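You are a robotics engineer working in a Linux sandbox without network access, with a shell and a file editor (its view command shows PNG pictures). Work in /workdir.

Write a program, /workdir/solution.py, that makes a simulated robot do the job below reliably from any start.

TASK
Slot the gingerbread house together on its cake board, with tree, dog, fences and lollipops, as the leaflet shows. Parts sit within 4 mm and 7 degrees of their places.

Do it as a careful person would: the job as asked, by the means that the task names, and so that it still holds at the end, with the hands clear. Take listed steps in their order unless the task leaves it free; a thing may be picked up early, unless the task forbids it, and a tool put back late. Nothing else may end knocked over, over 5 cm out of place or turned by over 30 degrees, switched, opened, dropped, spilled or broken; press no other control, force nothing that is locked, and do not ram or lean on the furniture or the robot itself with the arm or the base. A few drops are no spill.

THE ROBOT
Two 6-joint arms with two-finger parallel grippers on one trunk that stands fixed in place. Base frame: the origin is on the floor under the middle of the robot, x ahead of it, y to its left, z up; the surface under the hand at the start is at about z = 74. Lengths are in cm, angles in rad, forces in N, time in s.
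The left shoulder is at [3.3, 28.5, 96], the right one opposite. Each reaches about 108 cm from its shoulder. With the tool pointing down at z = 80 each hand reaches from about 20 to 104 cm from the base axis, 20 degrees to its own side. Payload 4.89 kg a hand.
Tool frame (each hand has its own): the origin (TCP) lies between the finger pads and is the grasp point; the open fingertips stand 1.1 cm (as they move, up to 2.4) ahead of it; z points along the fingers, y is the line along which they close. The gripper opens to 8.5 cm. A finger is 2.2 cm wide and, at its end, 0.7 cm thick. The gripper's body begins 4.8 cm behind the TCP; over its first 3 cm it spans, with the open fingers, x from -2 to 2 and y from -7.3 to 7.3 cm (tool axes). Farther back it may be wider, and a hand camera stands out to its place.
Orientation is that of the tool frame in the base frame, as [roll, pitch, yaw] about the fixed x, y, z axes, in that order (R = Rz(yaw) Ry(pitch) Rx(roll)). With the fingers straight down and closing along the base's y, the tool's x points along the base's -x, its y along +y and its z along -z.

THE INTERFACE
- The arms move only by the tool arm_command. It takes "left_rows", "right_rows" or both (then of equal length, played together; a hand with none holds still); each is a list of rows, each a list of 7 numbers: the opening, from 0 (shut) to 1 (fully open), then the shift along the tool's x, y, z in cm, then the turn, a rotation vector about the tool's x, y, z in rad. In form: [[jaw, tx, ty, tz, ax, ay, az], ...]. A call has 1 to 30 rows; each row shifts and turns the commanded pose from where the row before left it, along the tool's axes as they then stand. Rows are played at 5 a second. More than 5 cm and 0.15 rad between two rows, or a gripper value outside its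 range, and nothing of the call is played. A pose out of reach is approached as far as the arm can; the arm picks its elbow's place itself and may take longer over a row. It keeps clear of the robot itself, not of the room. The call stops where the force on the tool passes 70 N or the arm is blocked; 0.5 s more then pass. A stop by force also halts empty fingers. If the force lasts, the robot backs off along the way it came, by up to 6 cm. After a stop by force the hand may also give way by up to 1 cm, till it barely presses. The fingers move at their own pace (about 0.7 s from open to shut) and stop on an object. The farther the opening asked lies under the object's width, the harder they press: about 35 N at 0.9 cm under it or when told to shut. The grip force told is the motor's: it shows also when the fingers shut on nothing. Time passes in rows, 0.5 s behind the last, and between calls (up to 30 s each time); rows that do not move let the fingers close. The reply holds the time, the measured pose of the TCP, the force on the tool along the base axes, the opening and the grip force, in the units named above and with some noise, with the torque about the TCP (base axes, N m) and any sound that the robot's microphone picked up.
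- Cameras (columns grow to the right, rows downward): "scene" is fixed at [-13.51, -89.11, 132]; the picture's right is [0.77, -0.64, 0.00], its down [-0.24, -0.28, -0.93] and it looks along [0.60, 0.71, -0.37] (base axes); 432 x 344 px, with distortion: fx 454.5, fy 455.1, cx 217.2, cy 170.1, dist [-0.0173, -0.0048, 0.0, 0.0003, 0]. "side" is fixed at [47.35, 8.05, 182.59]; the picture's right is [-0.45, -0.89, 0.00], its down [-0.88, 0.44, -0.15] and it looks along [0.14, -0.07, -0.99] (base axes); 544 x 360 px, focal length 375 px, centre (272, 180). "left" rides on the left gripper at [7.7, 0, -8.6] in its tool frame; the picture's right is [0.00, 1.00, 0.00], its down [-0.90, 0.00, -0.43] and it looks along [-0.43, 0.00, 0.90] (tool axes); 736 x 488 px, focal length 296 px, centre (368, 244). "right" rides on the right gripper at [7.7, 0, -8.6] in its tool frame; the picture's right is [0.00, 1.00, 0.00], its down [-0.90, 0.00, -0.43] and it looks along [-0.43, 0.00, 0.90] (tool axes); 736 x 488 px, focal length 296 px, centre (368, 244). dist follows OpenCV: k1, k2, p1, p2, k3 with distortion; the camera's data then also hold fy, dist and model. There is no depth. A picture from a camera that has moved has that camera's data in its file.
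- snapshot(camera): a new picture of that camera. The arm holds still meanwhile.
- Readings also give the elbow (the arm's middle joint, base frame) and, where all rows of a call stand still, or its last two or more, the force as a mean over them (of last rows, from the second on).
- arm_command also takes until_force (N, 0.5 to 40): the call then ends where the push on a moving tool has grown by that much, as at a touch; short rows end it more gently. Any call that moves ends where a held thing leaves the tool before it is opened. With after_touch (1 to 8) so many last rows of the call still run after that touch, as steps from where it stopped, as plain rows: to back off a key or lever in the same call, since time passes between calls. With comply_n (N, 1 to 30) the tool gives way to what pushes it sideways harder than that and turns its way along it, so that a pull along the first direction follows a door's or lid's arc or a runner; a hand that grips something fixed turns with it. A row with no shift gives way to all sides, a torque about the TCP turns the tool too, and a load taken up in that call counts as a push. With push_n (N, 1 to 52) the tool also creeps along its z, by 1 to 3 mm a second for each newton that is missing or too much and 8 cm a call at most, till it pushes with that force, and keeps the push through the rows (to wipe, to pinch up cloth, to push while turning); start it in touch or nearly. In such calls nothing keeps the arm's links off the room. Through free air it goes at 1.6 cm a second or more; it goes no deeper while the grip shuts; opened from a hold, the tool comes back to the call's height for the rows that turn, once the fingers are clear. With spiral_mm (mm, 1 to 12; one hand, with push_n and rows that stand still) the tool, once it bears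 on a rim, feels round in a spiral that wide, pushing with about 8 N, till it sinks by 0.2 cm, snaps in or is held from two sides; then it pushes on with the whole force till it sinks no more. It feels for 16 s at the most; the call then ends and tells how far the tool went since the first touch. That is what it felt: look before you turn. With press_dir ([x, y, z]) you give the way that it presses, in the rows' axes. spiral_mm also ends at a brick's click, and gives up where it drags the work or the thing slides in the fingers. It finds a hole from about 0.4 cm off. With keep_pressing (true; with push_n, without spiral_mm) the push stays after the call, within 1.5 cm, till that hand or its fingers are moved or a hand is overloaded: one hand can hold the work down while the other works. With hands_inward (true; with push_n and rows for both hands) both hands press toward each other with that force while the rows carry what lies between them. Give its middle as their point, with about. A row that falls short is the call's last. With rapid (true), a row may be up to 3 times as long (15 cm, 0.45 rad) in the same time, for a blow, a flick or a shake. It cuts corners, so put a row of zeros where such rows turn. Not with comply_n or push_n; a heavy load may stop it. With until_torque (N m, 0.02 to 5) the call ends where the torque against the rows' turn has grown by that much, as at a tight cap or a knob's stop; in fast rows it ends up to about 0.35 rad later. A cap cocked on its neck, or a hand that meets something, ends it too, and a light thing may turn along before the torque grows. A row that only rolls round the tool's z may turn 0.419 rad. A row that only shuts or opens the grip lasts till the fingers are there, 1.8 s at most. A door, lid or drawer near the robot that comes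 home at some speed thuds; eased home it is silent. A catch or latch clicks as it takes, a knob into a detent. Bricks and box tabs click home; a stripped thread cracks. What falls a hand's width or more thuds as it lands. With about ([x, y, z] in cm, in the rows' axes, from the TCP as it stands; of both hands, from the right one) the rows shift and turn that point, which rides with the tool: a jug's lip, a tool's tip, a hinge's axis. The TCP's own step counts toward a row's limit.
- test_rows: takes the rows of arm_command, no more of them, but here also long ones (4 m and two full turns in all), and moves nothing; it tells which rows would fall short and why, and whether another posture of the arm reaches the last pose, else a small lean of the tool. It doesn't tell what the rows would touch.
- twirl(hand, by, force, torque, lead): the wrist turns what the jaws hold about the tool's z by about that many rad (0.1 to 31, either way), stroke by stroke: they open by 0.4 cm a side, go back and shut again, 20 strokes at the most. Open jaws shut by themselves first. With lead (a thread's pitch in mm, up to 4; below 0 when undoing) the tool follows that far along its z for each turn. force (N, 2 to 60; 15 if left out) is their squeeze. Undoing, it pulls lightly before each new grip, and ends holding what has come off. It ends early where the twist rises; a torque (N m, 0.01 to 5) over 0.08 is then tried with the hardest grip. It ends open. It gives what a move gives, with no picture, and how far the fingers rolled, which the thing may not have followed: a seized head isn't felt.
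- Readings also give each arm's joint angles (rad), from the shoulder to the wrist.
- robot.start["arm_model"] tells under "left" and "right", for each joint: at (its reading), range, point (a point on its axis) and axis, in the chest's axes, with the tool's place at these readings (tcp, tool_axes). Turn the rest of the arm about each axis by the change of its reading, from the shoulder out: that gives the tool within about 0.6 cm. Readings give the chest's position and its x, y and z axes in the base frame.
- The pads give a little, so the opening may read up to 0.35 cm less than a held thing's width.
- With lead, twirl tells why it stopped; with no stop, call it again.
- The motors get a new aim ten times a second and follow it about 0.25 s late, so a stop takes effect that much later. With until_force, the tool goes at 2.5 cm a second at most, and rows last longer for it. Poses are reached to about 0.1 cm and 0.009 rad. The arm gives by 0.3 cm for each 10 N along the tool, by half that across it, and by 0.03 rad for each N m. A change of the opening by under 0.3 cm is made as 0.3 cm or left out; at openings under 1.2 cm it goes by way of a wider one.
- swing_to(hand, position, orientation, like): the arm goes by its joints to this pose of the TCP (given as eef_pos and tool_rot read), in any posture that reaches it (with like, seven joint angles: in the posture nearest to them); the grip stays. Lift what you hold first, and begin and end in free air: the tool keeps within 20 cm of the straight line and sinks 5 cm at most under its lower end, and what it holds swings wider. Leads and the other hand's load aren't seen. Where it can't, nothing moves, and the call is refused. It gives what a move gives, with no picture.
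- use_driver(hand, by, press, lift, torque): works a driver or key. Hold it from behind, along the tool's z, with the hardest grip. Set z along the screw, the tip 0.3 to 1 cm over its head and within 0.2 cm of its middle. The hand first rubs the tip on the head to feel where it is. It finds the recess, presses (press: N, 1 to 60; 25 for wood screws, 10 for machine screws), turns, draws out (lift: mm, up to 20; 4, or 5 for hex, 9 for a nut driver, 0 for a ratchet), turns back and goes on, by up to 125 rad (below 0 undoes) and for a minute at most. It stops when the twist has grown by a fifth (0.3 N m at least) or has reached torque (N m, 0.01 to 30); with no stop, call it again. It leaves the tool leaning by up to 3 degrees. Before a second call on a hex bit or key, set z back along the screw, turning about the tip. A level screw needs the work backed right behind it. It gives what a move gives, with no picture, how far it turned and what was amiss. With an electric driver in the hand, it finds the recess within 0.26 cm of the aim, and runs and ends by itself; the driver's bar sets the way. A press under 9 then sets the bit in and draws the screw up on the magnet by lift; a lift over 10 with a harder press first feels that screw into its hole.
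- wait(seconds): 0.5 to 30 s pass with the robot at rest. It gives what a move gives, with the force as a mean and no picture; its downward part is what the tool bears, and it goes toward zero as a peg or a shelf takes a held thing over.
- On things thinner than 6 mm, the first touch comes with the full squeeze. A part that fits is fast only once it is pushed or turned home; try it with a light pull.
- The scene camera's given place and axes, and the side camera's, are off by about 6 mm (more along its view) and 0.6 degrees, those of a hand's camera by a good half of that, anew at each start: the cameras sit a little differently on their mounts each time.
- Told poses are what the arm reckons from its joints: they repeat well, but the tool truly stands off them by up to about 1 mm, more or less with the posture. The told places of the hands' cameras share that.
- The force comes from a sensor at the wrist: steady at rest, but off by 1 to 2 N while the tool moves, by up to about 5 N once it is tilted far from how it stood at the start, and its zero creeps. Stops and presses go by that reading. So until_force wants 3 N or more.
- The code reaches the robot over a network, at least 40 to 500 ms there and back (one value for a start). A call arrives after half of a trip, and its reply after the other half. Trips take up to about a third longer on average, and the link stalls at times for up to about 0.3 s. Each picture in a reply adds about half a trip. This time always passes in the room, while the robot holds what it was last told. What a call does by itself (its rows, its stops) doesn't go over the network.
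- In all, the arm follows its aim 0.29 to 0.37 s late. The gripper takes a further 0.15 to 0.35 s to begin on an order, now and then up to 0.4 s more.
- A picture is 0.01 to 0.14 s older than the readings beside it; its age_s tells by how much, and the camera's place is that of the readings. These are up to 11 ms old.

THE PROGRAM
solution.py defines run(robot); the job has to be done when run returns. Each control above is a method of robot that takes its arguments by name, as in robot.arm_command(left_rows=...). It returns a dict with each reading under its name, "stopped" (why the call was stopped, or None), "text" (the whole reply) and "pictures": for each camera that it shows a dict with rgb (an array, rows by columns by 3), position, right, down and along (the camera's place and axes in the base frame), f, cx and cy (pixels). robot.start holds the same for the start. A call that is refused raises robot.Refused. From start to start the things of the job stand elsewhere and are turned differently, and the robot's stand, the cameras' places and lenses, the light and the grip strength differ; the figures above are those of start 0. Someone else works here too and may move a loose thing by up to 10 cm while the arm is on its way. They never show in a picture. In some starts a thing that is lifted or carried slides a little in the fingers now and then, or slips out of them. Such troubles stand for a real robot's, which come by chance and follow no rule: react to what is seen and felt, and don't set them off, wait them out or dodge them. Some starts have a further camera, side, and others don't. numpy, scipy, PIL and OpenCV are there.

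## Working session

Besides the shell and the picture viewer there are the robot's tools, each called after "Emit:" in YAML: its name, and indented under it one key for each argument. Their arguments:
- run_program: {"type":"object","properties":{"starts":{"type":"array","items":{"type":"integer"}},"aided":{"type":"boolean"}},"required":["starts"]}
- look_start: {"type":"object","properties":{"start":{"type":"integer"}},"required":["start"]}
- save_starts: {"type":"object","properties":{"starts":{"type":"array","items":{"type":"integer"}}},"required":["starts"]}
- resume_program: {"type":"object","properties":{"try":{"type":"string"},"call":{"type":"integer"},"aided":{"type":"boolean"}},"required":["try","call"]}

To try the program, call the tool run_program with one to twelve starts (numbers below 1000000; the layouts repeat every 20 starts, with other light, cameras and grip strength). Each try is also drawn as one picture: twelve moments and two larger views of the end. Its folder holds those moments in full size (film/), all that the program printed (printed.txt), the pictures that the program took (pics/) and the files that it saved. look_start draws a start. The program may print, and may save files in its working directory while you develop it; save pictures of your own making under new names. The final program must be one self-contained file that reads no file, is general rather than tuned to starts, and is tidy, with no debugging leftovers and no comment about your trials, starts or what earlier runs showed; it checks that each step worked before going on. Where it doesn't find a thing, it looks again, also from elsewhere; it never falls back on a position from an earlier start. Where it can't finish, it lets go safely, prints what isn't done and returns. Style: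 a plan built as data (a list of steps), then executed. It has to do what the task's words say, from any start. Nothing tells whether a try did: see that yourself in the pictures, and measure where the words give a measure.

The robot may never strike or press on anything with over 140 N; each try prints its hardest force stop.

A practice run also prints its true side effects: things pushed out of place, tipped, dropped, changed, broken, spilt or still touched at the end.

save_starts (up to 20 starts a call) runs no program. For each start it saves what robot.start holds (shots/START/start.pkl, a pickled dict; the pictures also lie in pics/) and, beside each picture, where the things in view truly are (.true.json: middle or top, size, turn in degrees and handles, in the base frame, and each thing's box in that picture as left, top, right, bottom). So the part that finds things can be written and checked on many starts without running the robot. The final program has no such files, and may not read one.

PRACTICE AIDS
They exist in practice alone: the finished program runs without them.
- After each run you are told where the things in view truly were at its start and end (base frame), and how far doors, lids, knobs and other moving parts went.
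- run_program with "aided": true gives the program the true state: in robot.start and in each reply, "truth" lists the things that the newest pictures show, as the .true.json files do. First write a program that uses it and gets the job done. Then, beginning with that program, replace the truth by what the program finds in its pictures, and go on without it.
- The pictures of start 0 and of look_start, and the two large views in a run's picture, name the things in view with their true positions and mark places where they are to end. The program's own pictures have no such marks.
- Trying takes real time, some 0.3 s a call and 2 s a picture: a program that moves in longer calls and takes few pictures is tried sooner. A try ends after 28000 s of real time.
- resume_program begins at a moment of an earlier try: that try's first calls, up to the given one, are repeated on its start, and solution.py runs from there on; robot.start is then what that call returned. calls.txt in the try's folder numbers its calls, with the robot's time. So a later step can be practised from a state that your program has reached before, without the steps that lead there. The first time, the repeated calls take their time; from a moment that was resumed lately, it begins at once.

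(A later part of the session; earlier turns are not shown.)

```bash
cd /workdir && ls -la . src && wc -l src/*.py && cat src/a_geometry.py
```

```text
.:
total 19460
drwxr-xr-x  7 agent agent     4096 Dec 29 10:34 .
drwxr-xr-x 22 root  root      4096 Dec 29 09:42 ..
-rw-r--r--  1 agent agent     2465 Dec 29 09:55 base.py
-rw-r--r--  1 agent agent      333 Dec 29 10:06 build.py
-rw-r--r--  1 agent agent     1358 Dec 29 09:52 dev.py
-rw-r--r--  1 agent agent      683 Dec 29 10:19 devrun.py
-rw-r--r--  1 agent agent     6082 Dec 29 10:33 dv.py
-rw-r--r--  1 agent agent     4104 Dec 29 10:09 exp1.py
-rw-r--r--  1 agent agent     1188 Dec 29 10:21 exp2.py
-rw-r--r--  1 agent agent    49790 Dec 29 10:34 lib.py
-rw-r--r--  1 agent agent     1677 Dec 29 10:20 mock0.py
-rw-r--r--  1 agent agent      594 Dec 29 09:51 mont.py
drwxr-xr-x  2 agent agent     4096 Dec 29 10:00 pics
drwxr-xr-x 18 agent agent     4096 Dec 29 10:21 runs
drwxr-xr-x 22 agent agent     4096 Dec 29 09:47 shots
-rw-r--r--  1 agent agent    49790 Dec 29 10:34 solution.py
drwxr-xr-x  2 agent agent     4096 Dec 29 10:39 src
drwxr-xr-x  3 agent agent     4096 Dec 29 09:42 start0
-rw-r--r--  1 agent agent      580 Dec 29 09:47 summ.py
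-rw-r--r--  1 agent agent      550 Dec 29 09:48 summ2.py
-rw-r--r--  1 agent agent     1070 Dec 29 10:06 t1.py
-rw-r--r--  1 agent agent      841 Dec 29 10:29 t10.py
-rw-r--r--  1 agent agent     1267 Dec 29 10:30 t11.py
-rw-r--r--  1 agent agent      556 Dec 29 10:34 t12.py
-rw-r--r--  1 agent agent      267 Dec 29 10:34 t13.py
-rw-r--r--  1 agent agent     1247 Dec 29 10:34 t14.py
-rw-r--r--  1 agent agent     1604 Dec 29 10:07 t2.py
-rw-r--r--  1 agent agent      478 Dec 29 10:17 t3.py
-rw-r--r--  1 agent agent      181 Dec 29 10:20 t4.py
-rw-r--r--  1 agent agent      676 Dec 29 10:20 t5.py
-rw-r--r--  1 agent agent      251 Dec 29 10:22 t6.py
-rw-r--r--  1 agent agent      284 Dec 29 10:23 t7.py
-rw-r--r--  1 agent agent      905 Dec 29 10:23 t8.py
-rw-r--r--  1 agent agent      869 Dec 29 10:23 t9.py
-rw-r--r--  1 agent agent 19674608 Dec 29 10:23 tones.pkl

src:
total 92
drwxr-xr-x 2 agent agent  4096 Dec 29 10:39 .
drwxr-xr-x 7 agent agent  4096 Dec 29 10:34 ..
-rw-r--r-- 1 agent agent 11174 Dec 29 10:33 a_geometry.py
-rw-r--r-- 1 agent agent  5538 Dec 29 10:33 b_models.py
-rw-r--r-- 1 agent agent 18573 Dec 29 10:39 c_vision.py
-rw-r--r-- 1 agent agent 16528 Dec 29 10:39 d_motion.py
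-rw-r--r-- 1 agent agent  6685 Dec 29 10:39 e_kit.py
-rw-r--r-- 1 agent agent 12844 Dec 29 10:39 f_scene.py
  273 src/a_geometry.py
  108 src/b_models.py
  364 src/c_vision.py
  314 src/d_motion.py
  126 src/e_kit.py
  247 src/f_scene.py
 1432 total
"""Slots a gingerbread house together on its cake board with two arms.

Every thing on the table has a solid model.  The models are fitted to the edges
in the hand cameras' pictures, and the same models are used to choose grips and
paths that keep clear.  The job is the list PLAN at the end of the file.
Lengths are in cm, angles in rad; poses are 4 x 4 matrices.
"""
import functools
import itertools
from dataclasses import dataclass, field

import cv2
import numpy as np
from scipy.linalg import block_diag
from scipy.spatial.transform import Rotation

# ------------------------------------------------------------------ poses

DEG = np.pi / 180
X, Y, Z = np.eye(3)


def pose(rotation=None, position=(0, 0, 0)):
    result = np.eye(4)
    if rotation is not None:
        result[:3, :3] = rotation
    result[:3, 3] = position
    return result


def shift(*offset):
    return pose(None, offset[0] if len(offset) == 1 else offset)


def turn(vector):
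    return pose(cv2.Rodrigues(np.asarray(vector, float))[0])


def inverse(a):
    return pose(a[:3, :3].T, -a[:3, :3].T @ a[:3, 3])


def carry(a, points):
    return np.asarray(points, float) @ a[:3, :3].T + a[:3, 3]


def rotation_vector(a):
    m = a[:3, :3]
    sine = np.array([m[2, 1] - m[1, 2], m[0, 2] - m[2, 0], m[1, 0] - m[0, 1]]) / 2
    cosine = (np.trace(m) - 1) / 2
    if cosine < -0.999:
        return cv2.Rodrigues(np.ascontiguousarray(m))[0].ravel()
    size = np.linalg.norm(sine)
    return sine if size < 1e-9 else sine / size * np.arctan2(size, cosine)


def from_step(step):
    """The pose for a shift and a rotation vector, given as six numbers."""
    return shift(step[:3]) @ turn(step[3:])


def to_step(a):
    return np.r_[a[:3, 3], rotation_vector(a)]


def gap(a, b):
    """The distance and the angle between two poses."""
    step = to_step(inverse(a) @ b)
    return np.linalg.norm(step[:3]), np.linalg.norm(step[3:])


def between(a, b, share):
    return a @ from_step(share * to_step(inverse(a) @ b))


def about(point, vector):
    """A turn about an axis through the given point."""
    return shift(point) @ turn(vector) @ shift(-np.asarray(point, float))


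def unit(vector):
    return vector / np.maximum(np.linalg.norm(vector, axis=-1, keepdims=True), 1e-12)


def axes(y, z, position=(0, 0, 0)):
    """The pose with this z axis and its y axis as near to y as can be."""
    z = unit(np.asarray(z, float))
    x = unit(np.cross(y, z))
    return pose(np.column_stack([x, np.cross(z, x), z]), position)


def turns(vectors):
    """The poses for many rotation vectors."""
    result = np.tile(np.eye(4), (len(vectors), 1, 1))
    result[:, :3, :3] = Rotation.from_rotvec(vectors).as_matrix()
    return result


def doubt(sizes, frame=np.eye(4)):
    """The weights for a pose that may be off by so much along and about the axes of a frame fixed to it."""
    back = frame[:3, :3].T
    scaled = np.block([[back, back @ np.cross(frame[:3, 3], np.eye(3))], [0 * back, back]]) / np.c_[list(sizes)]
    return scaled.T @ scaled


# ----------------------------------------------------------------- solids

FLAT = np.eye(3)
UPRIGHT = np.column_stack([X, Z, -Y])
SIDEWAYS = np.column_stack([Y, Z, X])


def box(x0, x1, y0, y1):
    return [(x0, y0), (x1, y0), (x1, y1), (x0, y1)]


def centred(x, y, length, width):
    return box(x - length / 2, x + length / 2, y - width / 2, y + width / 2)


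def circle(x, y, radius, corners=16):
    angles = np.arange(corners) * 2 * np.pi / corners
    radius *= 2 / (1 + np.cos(np.pi / corners))
    return list(zip(x + radius * np.cos(angles), y + radius * np.sin(angles)))


def mirrored(half):
    """The closed outline whose right half is given from the bottom up."""
    return list(half) + [(-x, y) for x, y in reversed(half) if x > 0]


def clipped(length, width, corner):
    x, y = length / 2, width / 2
    return mirrored([(x - corner, -y), (x, corner - y), (x, y - corner), (x - corner, y)])


class Prism:
    """An outline with holes, drawn out from low to high along the third of its axes."""

    def __init__(self, rings, low, high, tone=None, basis=FLAT, creases=False):
        self.low, self.high, self.tone, self.basis, self.creases = low, high, tone, basis, creases
        self.rings = []
        for index, ring in enumerate(rings):
            ring = np.array(ring, float)
            area = np.sum(ring[:, 0] * np.roll(ring[:, 1], -1) - ring[:, 1] * np.roll(ring[:, 0], -1))
            self.rings.append(ring if (area > 0) == (index == 0) else ring[::-1])
        self.starts = np.vstack(self.rings)
        self.sides = np.vstack([np.roll(ring, -1, 0) - ring for ring in self.rings])
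        self.least = np.r_[self.starts.min(0), low]
        self.most = np.r_[self.starts.max(0), high]

    def _inside(self, points):
        u, v = points[:, :1] - self.starts[:, 0], points[:, 1:2] - self.starts[:, 1]
        du, dv = self.sides.T
        straddles = (v >= 0) != (v >= dv)
        return (straddles & ((u * dv - v * du) * dv < 0)).sum(1) % 2 == 1

    def distance(self, points, within):
        """Signed distance of the points; beyond `within` it is only a lower bound."""
        local = points @ self.basis
        result = np.linalg.norm(np.maximum(np.maximum(self.least - local, local - self.most), 0), axis=1)
        near = np.flatnonzero(result < within)
        if len(near):
            local = local[near]
            offsets = local[:, None, :2] - self.starts
            share = np.clip((offsets * self.sides).sum(2) / (self.sides ** 2).sum(1), 0, 1)
            across = np.sqrt(((offsets - share[..., None] * self.sides) ** 2).sum(2).min(1))
            across[self._inside(local)] *= -1
            along = np.maximum(self.low - local[:, 2], local[:, 2] - self.high)
            result[near] = (np.hypot(np.maximum(across, 0), np.maximum(along, 0))
                            + np.minimum(np.maximum(across, along), 0))
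        return result

    def first_hit(self, origin, rays):
        """How many of its own lengths each ray runs before it meets the prism."""
        origin, rays = origin @ self.basis, rays @ self.basis
        rays = np.where(np.abs(rays) < 1e-9, 1e-9, rays)
        a, b = (self.least - 1e-4 - origin) / rays, (self.most + 1e-4 - origin) / rays
        enter, leave = np.maximum(np.minimum(a, b).max(1), 0), np.maximum(a, b).min(1)
        result = np.full(len(rays), np.inf)
        near = np.flatnonzero(enter < leave)
        if len(near):
            rays, enter, leave = rays[near], enter[near], leave[near]
            offsets = self.starts - origin[:2]
            cross = rays[:, :1] * self.sides[:, 1] - rays[:, 1:2] * self.sides[:, 0]
            cross = np.where(np.abs(cross) < 1e-12, 1e-12, cross)
            run = (offsets[:, 0] * self.sides[:, 1] - offsets[:, 1] * self.sides[:, 0]) / cross
            share = (offsets[:, 0] * rays[:, 1:2] - offsets[:, 1] * rays[:, :1]) / cross
            meets = (share >= 0) & (share <= 1) & (run >= enter[:, None]) & (run <= leave[:, None])
            result[near] = np.where(self._inside(origin + rays * enter[:, None]), enter,
                                    np.where(meets, run, np.inf).min(1))
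        return result

    def edges(self, spacing):
        """Rows of point, tangent, the normals of both faces there, and whether it is a top edge."""
        rows = []
        for ring in self.rings:
            sides = np.c_[np.roll(ring, -1, 0) - ring, np.zeros(len(ring))]
            normals = unit(np.cross(sides, Z))
            for corner, side, normal, before in zip(ring, sides, normals, np.roll(normals, 1, 0)):
                count = max(1, round(np.linalg.norm(side) / spacing))
                for share in (np.arange(count) + 0.5) / count:
                    for level, cap in ((self.low, -Z), (self.high, Z)):
                        rows.append(np.r_[np.r_[corner, level] + share * side, unit(side), cap, normal,
                                          self.creases and cap[2] > 0])
                if np.cross(before, normal)[2] > 0:
                    count = max(3, round((self.high - self.low) / spacing))
                    for share in (np.arange(count) + 1) / (count + 1):
                        rows.append(np.r_[corner, self.low + share * (self.high - self.low), Z, before, normal, 0])
        rows = np.array(rows)
        rows[:, :12] = (rows[:, :12].reshape(-1, 3) @ self.basis.T).reshape(-1, 12)
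        return rows

    def filling(self):
        """Points spread through the prism, or over its top if that has creases."""
        points = np.random.default_rng(0).uniform(self.least, self.most, (400, 3))
        points[:, 2] = self.high if self.creases else points[:, 2]
        return points[self._inside(points)][:150 if self.creases else 70] @ self.basis.T

    def seen_area(self, directions):
        """About how large the prism looks along these unit vectors."""
        face = abs(np.sum(self.starts[:, 0] * self.sides[:, 1] - self.starts[:, 1] * self.sides[:, 0])) / 2
        side = 0 if self.creases else np.sqrt(face) * (self.high - self.low)
        cosine = np.abs(directions @ self.basis[:, 2]).clip(0, 1)
        return face * cosine + side * np.sqrt(1 - cosine ** 2)


class Solid:
    """A union of prisms.  Those with a tone are looked for in pictures."""

    def __init__(self, prisms, spacing=0.35):
        self.prisms = prisms
        self.shown = [prism for prism in prisms if prism.tone]
        parts = [prism.edges(spacing) for prism in prisms]
        rows = np.vstack(parts)
        tones = np.concatenate([[prism.tone or ""] * len(part) for prism, part in zip(prisms, parts)])
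        self.outline = rows[:, :3]
        self.middle = (self.outline.min(0) + self.outline.max(0)) / 2
        self.radius = np.linalg.norm(self.outline - self.middle, axis=1).max()
        self.edges, self.tones = rows[tones != ""], tones[tones != ""]
        _, spread = np.unique(np.floor(self.outline / 0.6), axis=0, return_index=True)
        self.skin = self.outline[spread]

    def distance(self, points, within=3.0):
        return np.min([prism.distance(points, within) for prism in self.prisms], 0)


@dataclass(eq=False)
class Body:
    """A solid somewhere: in the base frame, or in the tool frame of the hand that holds it."""
    solid: Solid
    pose: np.ndarray
    name: str = ""
    hand: str = None

    @property
    def middle(self):
        return carry(self.pose, self.solid.middle)

    def level_doubt(self, *sizes):
        """The doubt along and about the base's axes, at the body's middle."""
        return doubt(sizes, inverse(self.pose) @ shift(self.middle))


def clearance(first, first_pose, second, second_pose, within=3.0):
    """The gap between two solids, told exactly up to `within`; below zero they overlap."""
    relative = inverse(second_pose) @ first_pose
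    apart = np.linalg.norm(carry(relative, first.middle) - second.middle) - first.radius - second.radius
    if apart > within:
        return within
    return min(within, second.distance(carry(relative, first.skin), within).min(),
               first.distance(carry(inverse(relative), second.skin), within).min())
```

```bash
cd /workdir && cat src/b_models.py
```

```text
# ------------------------------------------------- the kit and the gripper

TABLE = 74.0
THICK = 0.7
SLOT_DEPTH = 1.4
BOARD_TOP = 2.6
RACK_TOP = 2.0
RACK_DEPTH = 1.5
PITCH = 35 * DEG


def plate(*rings, tone="biscuit"):
    """A biscuit standing on the middle of its lower edge, its faces toward +y and -y."""
    return Solid([Prism(rings, -THICK / 2, THICK / 2, tone, UPRIGHT)], 0.3)


GABLE = plate(mirrored([(7.0, 0), (7.2, 0.3), (7.2, 8.16), (6.2, 8.86), (6.0, 8.4), (6.0, 5.0), (5.2, 5.0),
                        (5.2, 9.1), (5.05, 9.66), (4.1, 10.33), (4.58, 11.05), (4.56, 11.45), (4.02, 11.83),
                        (3.65, 11.72), (3.12, 11.02), (0, 13.2)]))
WALL = plate(mirrored([(0, 0), (3.4, 0), (3.6, 0.5), (3.6, 3.5), (4.4, 3.5), (4.4, 0.5), (4.6, 0), (5.7, 0),
                       (5.7, 7.0)]))
FORKED_HALF = plate(mirrored([(3.0, 0), (3.2, 0.3), (3.2, 2.2), (2.1, 4.0), (2.65, 4.0), (1.45, 6.4), (1.95, 6.4),
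                              (1.0, 8.4), (0.6, 8.4), (0.4, 7.9), (0.4, 5.2)]), tone="fir")
POINTED_HALF = plate(mirrored([(0, 3.8), (0.4, 3.8), (0.4, 0.5), (0.6, 0), (3.2, 0), (3.2, 0.7), (2.1, 2.5),
                               (2.65, 2.5), (1.45, 4.9), (1.95, 4.9), (0.75, 7.0), (1.2, 7.0), (0, 9.4)]), tone="fir")
DOG = plate([(-2.6, 0), (2.6, 0), (2.8, 0.3), (2.8, 1.6), (2.0, 1.6), (2.1, 3.8), (3.0, 5.1), (2.6, 5.3), (1.7, 4.4),
             (-0.8, 4.4), (-0.95, 5.6), (-1.3, 6.7), (-1.9, 6.0), (-3.4, 5.3), (-3.3, 4.6), (-2.2, 4.4), (-2.0, 1.6),
             (-2.8, 1.6), (-2.8, 0.3)], box(-1.1, 1.1, 1.6, 2.8))
FENCE = plate(mirrored([(2.6, 0), (2.8, 0.3), (2.8, 3.6), (1.93, 4.5), (0.96, 3.6), (0, 4.5)]))
ROOF = Solid([Prism([clipped(8.6, 12.8, 0.15), centred(0, 4, 1.3, 1.0), centred(0, -4, 1.3, 1.0)],
                    0, THICK, "biscuit"),
              Prism([circle(0, 0, 1.0)], THICK, 1.9), Prism([circle(0, 0, 0.7)], 1.9, 2.6)], 0.4)
STICK = Solid([Prism([circle(0, 0, 0.7)], -5.5, 5.5, "mint", UPRIGHT)])
LOLLIPOP_HEAD = 5.9


def lollipop(tone):
    """A lollipop standing on its tip, its faces toward +y and -y."""
    return Solid([Prism([circle(0, LOLLIPOP_HEAD, 1.5, 32)], -0.5, 0.5, tone, UPRIGHT),
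                  Prism([circle(0, 0, 0.3)], 0.1, 4.45, "white")], 0.25)


HOUSE_X, FRONT_Y, BACK_Y = 6.0, -1.2, 6.8
BOARD_SLOTS = [(HOUSE_X, FRONT_Y, 14.5), (HOUSE_X, BACK_Y, 14.5), (-10.5, 5.2, 6.5), (-7.5, -2.2, 5.7),
               (-11.8, -8.2, 5.7), (-5.0, -8.2, 5.7)]
BOARD_HOLES = [(1.6, -7.8), (10.4, -7.8)]
BOARD_SWEETS = [(HOUSE_X, -4.4), (HOUSE_X, -6.8), (HOUSE_X, -9.2)]
BOARD = Solid([Prism([clipped(32, 21, 0.3)] + [centred(x, y, length, 0.75) for x, y, length in BOARD_SLOTS]
                     + [circle(x, y, 0.35, 12) for x, y in BOARD_HOLES], -SLOT_DEPTH, 0, "white", creases=True),
               Prism([clipped(32.6, 21.6, 0.3)], -BOARD_TOP, -SLOT_DEPTH)]
              + [Prism([circle(x, y, 0.9, 8)], 0, 0.2) for x, y in BOARD_SWEETS], 0.5)


def rack(rows, holes=()):
    rings = [centred(0, 0, 17, 20)] + [centred(0, y, 15.1, 0.82) for y in rows] + [circle(*h, 0.35, 12) for h in holes]
    return Solid([Prism(rings, -RACK_DEPTH, 0, "wood", creases=True),
                  Prism([centred(0, 0, 17, 20)], -RACK_TOP, -RACK_DEPTH)], 0.6)


HOUSE_ROWS, GARDEN_ROWS = (-7.5, -2.5, 2.5, 7.5), (-8.0, -4.0, 0.0, 4.0)
HOUSE_RACK = rack(HOUSE_ROWS)
GARDEN_RACK = rack(GARDEN_ROWS, [(-4, 8), (4, 8)])

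LEAFLET = Solid([Prism([[(0, 0), (19.3, 0), (16.0, 26.5), (14.5, 26.5)]], -21, 21, None, UPRIGHT)], 0.7)
SHEET = Solid([Prism([box(0, 18, -21, 21)], -0.1, 0, "paper", turn(-61.3 * DEG * Y)[:3, :3])], 1.0)

FULL_OPENING = 8.5


def fingertip(opening):
    """How far the fingertips stand ahead of the TCP."""
    return np.sqrt(33.05 - (opening / 2 - 0.55) ** 2) - 3.33


def link(a, b, radius):
    a, b = np.array(a), np.array(b)
    along = unit(b - a) * radius
    across = np.array([-along[1], along[0]])
    return [a - along / 2 + across, a - along, a - along / 2 - across,
            b + along / 2 - across, b + along, b + along / 2 + across]


@functools.lru_cache(None)
def _gripper(opening, margin):
    y, tip = opening / 2, fingertip(opening)
    pivot, outer = np.array([y + 0.77, tip - 4.45]), np.array([y + 2.57, tip - 5.1])
    swing = np.arctan2(3.7, 4.4) - np.arctan2(pivot[0] - 1.32, pivot[1] + 7.76)
    knee = np.array([3.06, -8.36]) + 3.17 * np.array([np.cos(swing - 0.12), np.sin(swing - 0.12)])
    finger = [(box(y, y + 0.7 + margin, tip - 3.8, tip + margin), 1.1),
              ([(y + 0.6, tip - 0.6), (y + 1.1 + margin, tip - 0.6), (y + 1.5 + margin, tip - 1.3),
                (y + 1.6 + margin, tip - 3.6), (y + 3.0 + margin, tip - 4.7), (y + 0.6, tip - 5.0)], 0.75),
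              (link(pivot, (1.32, -7.76), 0.65 + margin), 1.95),
              (link(outer, knee, 0.6 + margin), 1.35),
              (link(knee, (3.06, -8.36), 0.65 + margin), 0.9)]
    prisms = [Prism([np.array(ring) * (side, 1)], -half - margin, half + margin, None, SIDEWAYS)
              for ring, half in finger for side in (1, -1)]
    prisms += [Prism([centred(0, 0, 6.0 + 2 * margin, 7.5)], -9.5, -6.5 + margin),
               Prism([circle(0, 0, 3.9, 12)], -20, -9.5)]
    if not margin:
        prisms += [Prism([box(6.3, 10.6, -2.2, 2.2)], -12.6, -7.9), Prism([box(3, 7, -1, 1)], -13.5, -10.5)]
    return Solid(prisms, 0.8)


def gripper(opening, margin=0.0):
    """The gripper in its tool frame; with a margin it is widened and lacks its camera."""
    return _gripper(round(float(np.clip(opening, 0, FULL_OPENING)) * 5) / 5, margin)
```

```bash
cd /workdir && cat src/c_vision.py
```

```text
# --------------------------------------------------------------- pictures

# For each tone, boxes of hue (degrees), saturation and brightness as a multiple of the table's.
WHITE = ((-99, 399), (-1, 0.11), (0.85, 9))
TONES = {
    "biscuit": [((14, 31), (0.15, 2), (0.1, 9))],
    "wood": [((31, 64), (0.27, 0.64), (0.35, 9))],
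    "fir": [((76, 140), (0.30, 2), (0.1, 1.6))],
    "white": [WHITE],
    "red": [((-30, 13), (0.22, 2), (0.2, 9))],
    "yellow": [((41, 66), (0.36, 2), (0.5, 9))],
    "mint": [WHITE, ((-30, 16), (0.05, 2), (0.3, 9))],
    "paper": [((-99, 399), (-1, 0.10), (0.6, 9)), ((0, 80), (-1, 0.16), (0.8, 9))],
    "table": [((92, 155), (0.11, 0.29), (0.25, 1.7))],
}
SOFTNESS = np.float32([2.5, 0.035, 0.15])
TABLE_COLOUR = np.float32([0.866, 1.07, 0.882])
CONTRASTS = np.float32([[1, 0, 0.12], [-1, -0.7, 0.22], [0, 0.7, 0.06]])
GAMMA = 2.2


def shades(colours):
    """Hue, saturation and brightness of balanced colours."""
    result = cv2.cvtColor(np.float32(colours).reshape(1, -1, 3), cv2.COLOR_RGB2HSV).reshape(colours.shape)
    result[..., 0] = (result[..., 0] + 60) % 360 - 60
    return result


def likeness(shade, tone):
    """How well shades match a tone, from 0 to 1."""
    within = [(np.minimum(shade - low, high - shade) / SOFTNESS).min(-1)
              for low, high in np.float32(TONES[tone]).transpose(0, 2, 1)]
    return np.clip(0.5 + np.max(within, 0) / 2, 0, 1)


@dataclass(eq=False)
class Mount:
    """Where a camera sits in its tool frame, by how much that may be off, and its colour gains."""
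    pose: np.ndarray
    margin: float = 0.9
    gains: np.ndarray = None

    def balance(self, pictures):
        """Sets the gains so that the green table in these pictures gets its own colour."""
        colours = np.vstack([np.float32(rgb[::4, ::4]).reshape(-1, 3) for rgb in pictures])
        hue, saturation, brightness = shades(colours).T
        green = (np.abs(hue - 125) < 45) & (np.abs(saturation - 0.2) < 0.1) & (brightness > 60)
        self.gains = TABLE_COLOUR / (np.median(colours[green], 0) if green.any() else 130 * TABLE_COLOUR)


class View:
    """One picture of a hand camera, with the state of both hands at that moment."""

    def __init__(self, hand, picture, tools, openings, mount):
        self.hand, self.tools, self.openings, self.mount = hand, tools, openings, mount
        self.focal, self.centre = picture["f"], np.array([picture["cx"], picture["cy"]]) - 0.5
        self.rgb = np.asarray(picture["rgb"])
        self.size = np.array(self.rgb.shape[1::-1])
        self.error = np.eye(4)

    def light(self):
        """The picture in linear light, balanced and a little smoothed."""
        return cv2.GaussianBlur(np.float32((self.rgb + 1.0) * self.mount.gains) ** GAMMA, (0, 0), 0.6)

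    def shade(self):
        return shades(self.light ** (1 / GAMMA))

    @property
    def camera(self):
        return self.tools[self.hand] @ self.error @ self.mount.pose

    def where(self, body):
        """The body's pose in the base frame when the picture was taken."""
        if body.hand is None:
            return body.pose
        return self.tools[body.hand] @ (self.error if body.hand == self.hand else np.eye(4)) @ body.pose

    def pixels(self, seen):
        """Pixels of points that are given in the camera's frame."""
        return seen[..., :2] / np.maximum(seen[..., 2:], 1e-3) * self.focal + self.centre

    def project(self, points):
        return self.pixels(carry(inverse(self.camera), points))

    def rays(self, pixels):
        flat = (np.asarray(pixels, float) - self.centre) / self.focal
        return np.concatenate([flat, np.ones_like(flat[..., :1])], -1) @ self.camera[:3, :3].T

    def on_level(self, pixels, height):
        rays, eye = self.rays(pixels), self.camera[:3, 3]
        return eye + rays * (height - eye[2]) / np.minimum(rays[..., 2:], -1e-3)

    def framed(self, pixels, border=3):
        return ((pixels > border) & (pixels < self.size - 1 - border)).all(-1)

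    def grippers(self):
        return [Body(gripper(self.openings[hand], self.mount.margin if hand == self.hand else 0.25), np.eye(4),
                     hand=hand) for hand in self.tools]

    def cast(self, rays, bodies):
        """For each ray from the camera, its run to the first body that it meets and the tone there."""
        run, tones = np.full(len(rays), np.inf), np.full(len(rays), "table", "U8")
        directions = unit(rays)
        for body in bodies:
            into = inverse(self.where(body))
            eye, local = carry(into, self.camera[:3, 3]), rays @ into[:3, :3].T
            ahead = body.solid.middle - eye
            beside = ahead @ ahead - np.maximum(directions @ into[:3, :3].T @ ahead, 0) ** 2
            near = np.flatnonzero(beside < body.solid.radius ** 2 + 0.5)
            for prism in body.solid.prisms if len(near) else ():
                hits = prism.first_hit(eye, local[near])
                closer = hits < run[near]
                run[near[closer]], tones[near[closer]] = hits[closer], prism.tone or ""
        return run, tones


def sample(image, pixels, border=cv2.BORDER_REPLICATE):
    return cv2.remap(image, pixels.astype(np.float32), None, cv2.INTER_LINEAR, borderMode=border)


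def visible_edges(view, body, others):
    """Indices of the body's edge points that the view should show against another tone."""
    solid = body.solid
    into_camera = inverse(view.camera) @ view.where(body)
    points, first, second = solid.edges[:, :3], solid.edges[:, 6:9], solid.edges[:, 9:12]
    to_eye = unit(inverse(into_camera)[:3, 3] - points)
    a, b = (first * to_eye).sum(1), (second * to_eye).sum(1)
    crease = solid.edges[:, 12] > 0
    seen = carry(into_camera, points)
    index = np.flatnonzero(np.where(crease, a > 0.15, (a > 0) != (b > 0)) & (seen[:, 2] > 2)
                           & view.framed(view.pixels(seen), 5))
    if not len(index):
        return index
    blockers = [other for other in others if other is not body] + view.grippers()
    pixels, normals, lengths = edge_pixels(view, body, index)
    depth = seen[index, 2]
    lifted = carry(view.where(body), points[index] + 0.04 * (first[index] + second[index]))
    own_run, _ = view.cast(lifted - view.camera[:3, 3], [body])
    run, tones = view.cast(view.rays(np.vstack([pixels - 2 * normals, pixels + 2.5 * normals])), blockers)
    behind_run, behind = view.cast(view.rays(pixels + 2.5 * normals), [body])
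    (inner_run, outer_run), outer = run.reshape(2, -1), tones[len(index):]
    outer = np.where(behind_run < outer_run, behind, outer)
    clear = (own_run > 1) & (np.minimum(inner_run, outer_run) > depth - 0.25) & (lengths > 0.25)
    return index[clear & (crease[index] | (outer != solid.tones[index]))]


def edge_pixels(view, body, index):
    """Pixels of edge points, the outward normals there and how much the edges are foreshortened."""
    edges = body.solid.edges[index]
    into_camera = inverse(view.camera) @ view.where(body)
    seen = carry(into_camera, edges[:, :3])
    pixels = view.pixels(seen)
    along = view.pixels(carry(into_camera, edges[:, :3] + 0.01 * edges[:, 3:6])) - pixels
    outward = edges[:, 9:12] + edges[:, 6:9] * (edges[:, 12:] == 0)
    out = view.pixels(carry(into_camera, edges[:, :3] + 0.01 * outward)) - pixels
    normals = unit(along[:, ::-1] * (1, -1))
    normals *= np.where((normals * out).sum(1) < 0, -1, 1)[:, None]
    return pixels, normals, np.linalg.norm(along, axis=1) * seen[:, 2] / (0.01 * view.focal)


def find_edges(view, pixels, normals, tones, creases, reach):
    """Searches along the normals for where each tone ends.  Returns the offsets and their strengths."""
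    offsets = np.arange(-reach - 3, reach + 3.01, 0.5)
    light = sample(view.light, pixels[:, None] + offsets[:, None] * normals[:, None])
    colours = light ** (1 / GAMMA)
    inner = shades((colours[:, :-12] + 2 * colours[:, 2:-10]) / 3)
    outer = shades((colours[:, 12:] + 2 * colours[:, 10:-2]) / 3)
    change = np.log((colours[:, 3:-9] + 0.03) / (colours[:, 9:-3] + 0.03)) @ CONTRASTS
    strength = np.linalg.norm(change, axis=2)
    score = np.tanh(strength / 0.25)
    for tone in np.unique(tones):
        rows = tones == tone
        darker = np.clip(np.log(inner[rows, :, 2] / outer[rows, :, 2]) / 0.25, 0, 1)
        score[rows] *= likeness(inner[rows], tone)
        score[rows] *= np.maximum(1 - likeness(outer[rows], tone), darker * creases[rows, None])
    best = np.argmax(score * (1 + 0.3 * strength.clip(0, 1)) * (1 - 0.4 * (offsets[6:-6] / reach) ** 2), 1)
    rows = np.arange(len(pixels))
    centre = best + 6
    direction = light[rows, centre - 4] - light[rows, centre + 4]
    window = light[rows[:, None], centre[:, None] + np.arange(-6, 7)]
    profile = (window * direction[:, None]).sum(2)
    slope = np.maximum(profile[:, :-2] - profile[:, 2:], 0)
    peak = np.argmax(slope[:, 2:-2], 1) + 2
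    slope = np.maximum(slope - 0.4 * slope[rows, peak][:, None], 0) * (np.abs(np.arange(11) - peak[:, None]) <= 3)
    middle = (slope * (np.arange(11) - 5)).sum(1) / np.maximum(slope.sum(1), 1e-9)
    return offsets[centre] + middle / 2, score[rows, best]


@dataclass
class Match:
    """How many of a body's edge points should show, and how many of them were found in place."""
    expected: int = 0
    found: int = 0

    @property
    def share(self):
        return self.found / max(self.expected, 1)


def fit(views, free, others=(), reaches=(8, 4, 2), loose_views=None, mounts=None):
    """Moves bodies until their edges lie on those in the pictures.

    `free` maps each body to the doubt of its pose, `loose_views` does so for the
    hands' poses in the views and `mounts` for the cameras in the hands.  Returns
    a Match for each body.
    """
    unknowns = ([(body, "pose", weights) for body, weights in free.items()]
                + [(view, "error", weights) for view, weights in (loose_views or {}).items()]
                + [(mount, "pose", weights) for mount, weights in (mounts or {}).items()])
    columns = {id(owner): slice(6 * k, 6 * k + 6) for k, (owner, _, _) in enumerate(unknowns)}
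    first = [getattr(owner, name) for owner, name, _ in unknowns]
    prior = block_diag(*[weights for _, _, weights in unknowns])
    bodies = list(free) + [body for body in others if body not in free]
    matches = {}
    for reach in reaches:
        found = []
        matches = {body: Match() for body in free}
        for view, body in itertools.product(views, free):
            index = visible_edges(view, body, bodies)
            if len(index):
                pixels, normals, _ = edge_pixels(view, body, index)
                offsets, scores = find_edges(view, pixels, normals, body.solid.tones[index],
                                             body.solid.edges[index, 12] > 0, reach)
                good = scores > 0.2
                matches[body].expected += len(index)
                found.append((view, body, body.solid.edges[index[good], :3],
                              (pixels + offsets[:, None] * normals)[good], normals[good], scores[good]))
        for scale in (reach, reach / 2, max(reach / 4, 0.5), max(reach / 4, 0.5)):
            matrix = prior.copy()
            vector = -prior @ np.concatenate([to_step(inverse(start) @ getattr(owner, name))
                                              for start, (owner, name, _) in zip(first, unknowns)])
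            for match in matches.values():
                match.found = 0
            for view, body, points, targets, normals, scores in found:
                residuals, jacobian = _linearise(view, body, points, targets, normals, columns, len(prior))
                weights = scores / (1 + (residuals / scale) ** 2) ** 2
                matrix += jacobian.T @ (jacobian * weights[:, None])
                vector -= jacobian.T @ (residuals * weights)
                matches[body].found += int((np.abs(residuals) < 1.2).sum())
            step = np.linalg.solve(matrix, vector)
            for owner, name, _ in unknowns:
                setattr(owner, name, getattr(owner, name) @ from_step(step[columns[id(owner)]]))
    return matches


def _linearise(view, body, points, targets, normals, columns, count):
    into_camera = inverse(view.camera) @ view.where(body)
    seen = carry(into_camera, points)
    residuals = ((view.pixels(seen) - targets) * normals).sum(1)
    slope = np.c_[normals, -(normals * seen[:, :2]).sum(1) / seen[:, 2]] * view.focal / seen[:, 2:]
    jacobian = np.zeros((len(points), count))

    def enter(owner, frame, sign):
        if id(owner) in columns:
            local = slope @ frame[:3, :3]
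            jacobian[:, columns[id(owner)]] = sign * np.c_[local, np.cross(carry(inverse(frame), seen), local)]

    enter(body, into_camera, 1)
    enter(view.mount, np.eye(4), -1)
    if body.hand != view.hand:
        enter(view, inverse(view.mount.pose), -1)
    return residuals, jacobian


class Clues:
    """What a view shows of some tones beyond what the known bodies and the table account for."""
    STEP = 4

    def __init__(self, view, known, tones):
        self.view, self.into = view, inverse(view.camera)
        columns, rows = view.size // self.STEP
        grid = np.stack(np.meshgrid(np.arange(columns), np.arange(rows)), -1).reshape(-1, 2)
        run, expected = view.cast(view.rays((grid + 0.5) * self.STEP - 0.5), list(known) + view.grippers())
        self.depth = np.float32(np.minimum(run, 999).reshape(rows, columns))
        shade = cv2.resize(view.shade, None, fx=0.5, fy=0.5, interpolation=cv2.INTER_NEAREST_EXACT)

        def region(tone, growth=1):
            mask = cv2.dilate(np.uint8(expected == tone).reshape(rows, columns), np.ones((growth, growth)))
            return cv2.resize(mask, shade.shape[1::-1], interpolation=cv2.INTER_NEAREST)

        usual = sum(region(tone) * likeness(shade, tone) for tone in np.unique(expected) if tone)
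        self.maps = {tone: np.float32((likeness(shade, tone) - usual) * (1 - (region(tone, 3) | region("", 3))))
                     for tone in tones}

    def at(self, points, tone):
        """For rows of points, from 1 where the tone shows there to -1 where the view passes through."""
        seen = carry(self.into, points)
        pixels = self.view.pixels(seen)
        in_front = sample(self.depth, (pixels + 0.5) / self.STEP - 0.5) > seen[..., 2] - 1
        return sample(self.maps[tone], (pixels - 1) / 2, cv2.BORDER_CONSTANT) * in_front


def support(clues, solid, poses):
    """The area that the solid accounts for in a mean view, at each of these poses."""
    total = np.zeros(len(poses))
    for prism in solid.shown:
        points = prism.filling @ poses[:, :3, :3].transpose(0, 2, 1) + poses[:, None, :3, 3]
        for clue in clues:
            directions = np.einsum("ni,nij->nj", unit(points[:, 0] - clue.view.camera[:3, 3]), poses[:, :3, :3])
            total += prism.seen_area(directions) * clue.at(points, prism.tone).mean(1)
    return total / len(clues)


def arranged(solid, rotations, middles):
    """Poses with these rotations that have the solid's middle at these points, or clear of the table."""
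    poses = rotations.copy()
    poses[:, :3, 3] = middles - poses[:, :3, :3] @ solid.middle
    poses[:, 2, 3] = np.maximum(poses[:, 2, 3], TABLE - (poses[:, 2, :3] @ solid.skin.T).min(1))
    return poses


def polish(clues, solid, start, spread):
    """Searches about a pose, so far along and about the base's axes, for the one with the most support."""
    random, best, area = np.random.default_rng(0), start, 0
    for scale in (1, 1, 0.6, 0.4, 0.25, 0.15):
        steps = random.normal(size=(120, 6)) * spread * scale
        steps[0] = 0
        poses = arranged(solid, turns(steps[:, 3:]) @ best, carry(best, solid.middle) + steps[:, :3])
        areas = support(clues, solid, poses)
        best, area = poses[areas.argmax()], areas.max()
    return area, best


YAWS = turns(np.arange(36)[:, None] * 10 * DEG * Z)
SQUARE_TURNS = Rotation.create_group("O").as_matrix()
ANY_TURN = np.concatenate([YAWS @ turn(angle * DEG * axis) for angle, axis in ((0, X), (90, X), (-90, X), (90, Y))]
                          + [turns(Rotation.random(1200, 0).as_rotvec())])
CELL = 0.6
GRID = np.stack(np.meshgrid(np.arange(20, 135, CELL), np.arange(-70, 70, CELL), [TABLE], indexing="ij"), -1)[:, :, 0]


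def table_outline(views):
    """The corners of the table's top, as far as the views show it."""
    bare = [sample(likeness(view.shade, "table"), view.project(GRID), cv2.BORDER_CONSTANT) > 0.6 for view in views]
    _, labels, sizes, _ = cv2.connectedComponentsWithStats(cv2.erode(np.uint8(np.any(bare, 0)), np.ones((3, 3))))
    large = 1 + np.flatnonzero(sizes[1:, cv2.CC_STAT_AREA] > 400)
    return cv2.convexHull(np.float32(GRID[np.isin(labels, large), :2])) if len(large) else None


def search(clues, solid, table, level=False):
    """The likeliest poses of a solid over the table, best first; a level one stands upright on the table."""
    prism, random = solid.shown[0], np.random.default_rng(0)
    heights = [prism.filling[:, 2].mean() - solid.skin[:, 2].min()] if level else [0.6, 1.6, 2.8, 4.2, 6, 9, 13]
    size = np.sqrt(prism.seen_area(np.eye(3)).max())
    top = cv2.fillConvexPoly(np.zeros(GRID.shape[:2]), np.int32((table - GRID[0, 0, :2])[..., ::-1] / CELL), 1)
    votes = np.array([cv2.GaussianBlur(np.mean([clue.at(GRID + height * Z, prism.tone) for clue in clues], 0).clip(0, 1)
                                       * top, (0, 0), size / CELL / 3) for height in heights])
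    rotations = np.tile(YAWS, (20, 1, 1)) if level else ANY_TURN
    reach = 0.1 * size + 0.3
    spread = np.array((reach, reach, 0, 0, 0, 0.08) if level else (reach, reach, 0.5, 0.12, 0.12, 0.12))
    found = []
    while len(found) < 12 and votes.max() > 0.03:
        layer, row, column = np.unravel_index(votes.argmax(), votes.shape)
        votes[:, np.linalg.norm(GRID - GRID[row, column], axis=2) < 0.8 * size + 1] = 0
        middles = (GRID[row, column] + heights[layer] * Z + rotations[:, :3, :3] @ (solid.middle - prism.filling.mean(0))
                   + level * random.normal(size=(len(rotations), 3)) * spread[:3])
        poses = arranged(solid, rotations, middles * (1, 1, not level))
        found += [polish(clues, solid, poses[index], spread) for index in np.argsort(-support(clues, solid, poses))[:4]]
    found.sort(key=lambda item: -item[0])
    return [place for area, place in found[:6] if area > 0.5 * abs(found[0][0])]
```

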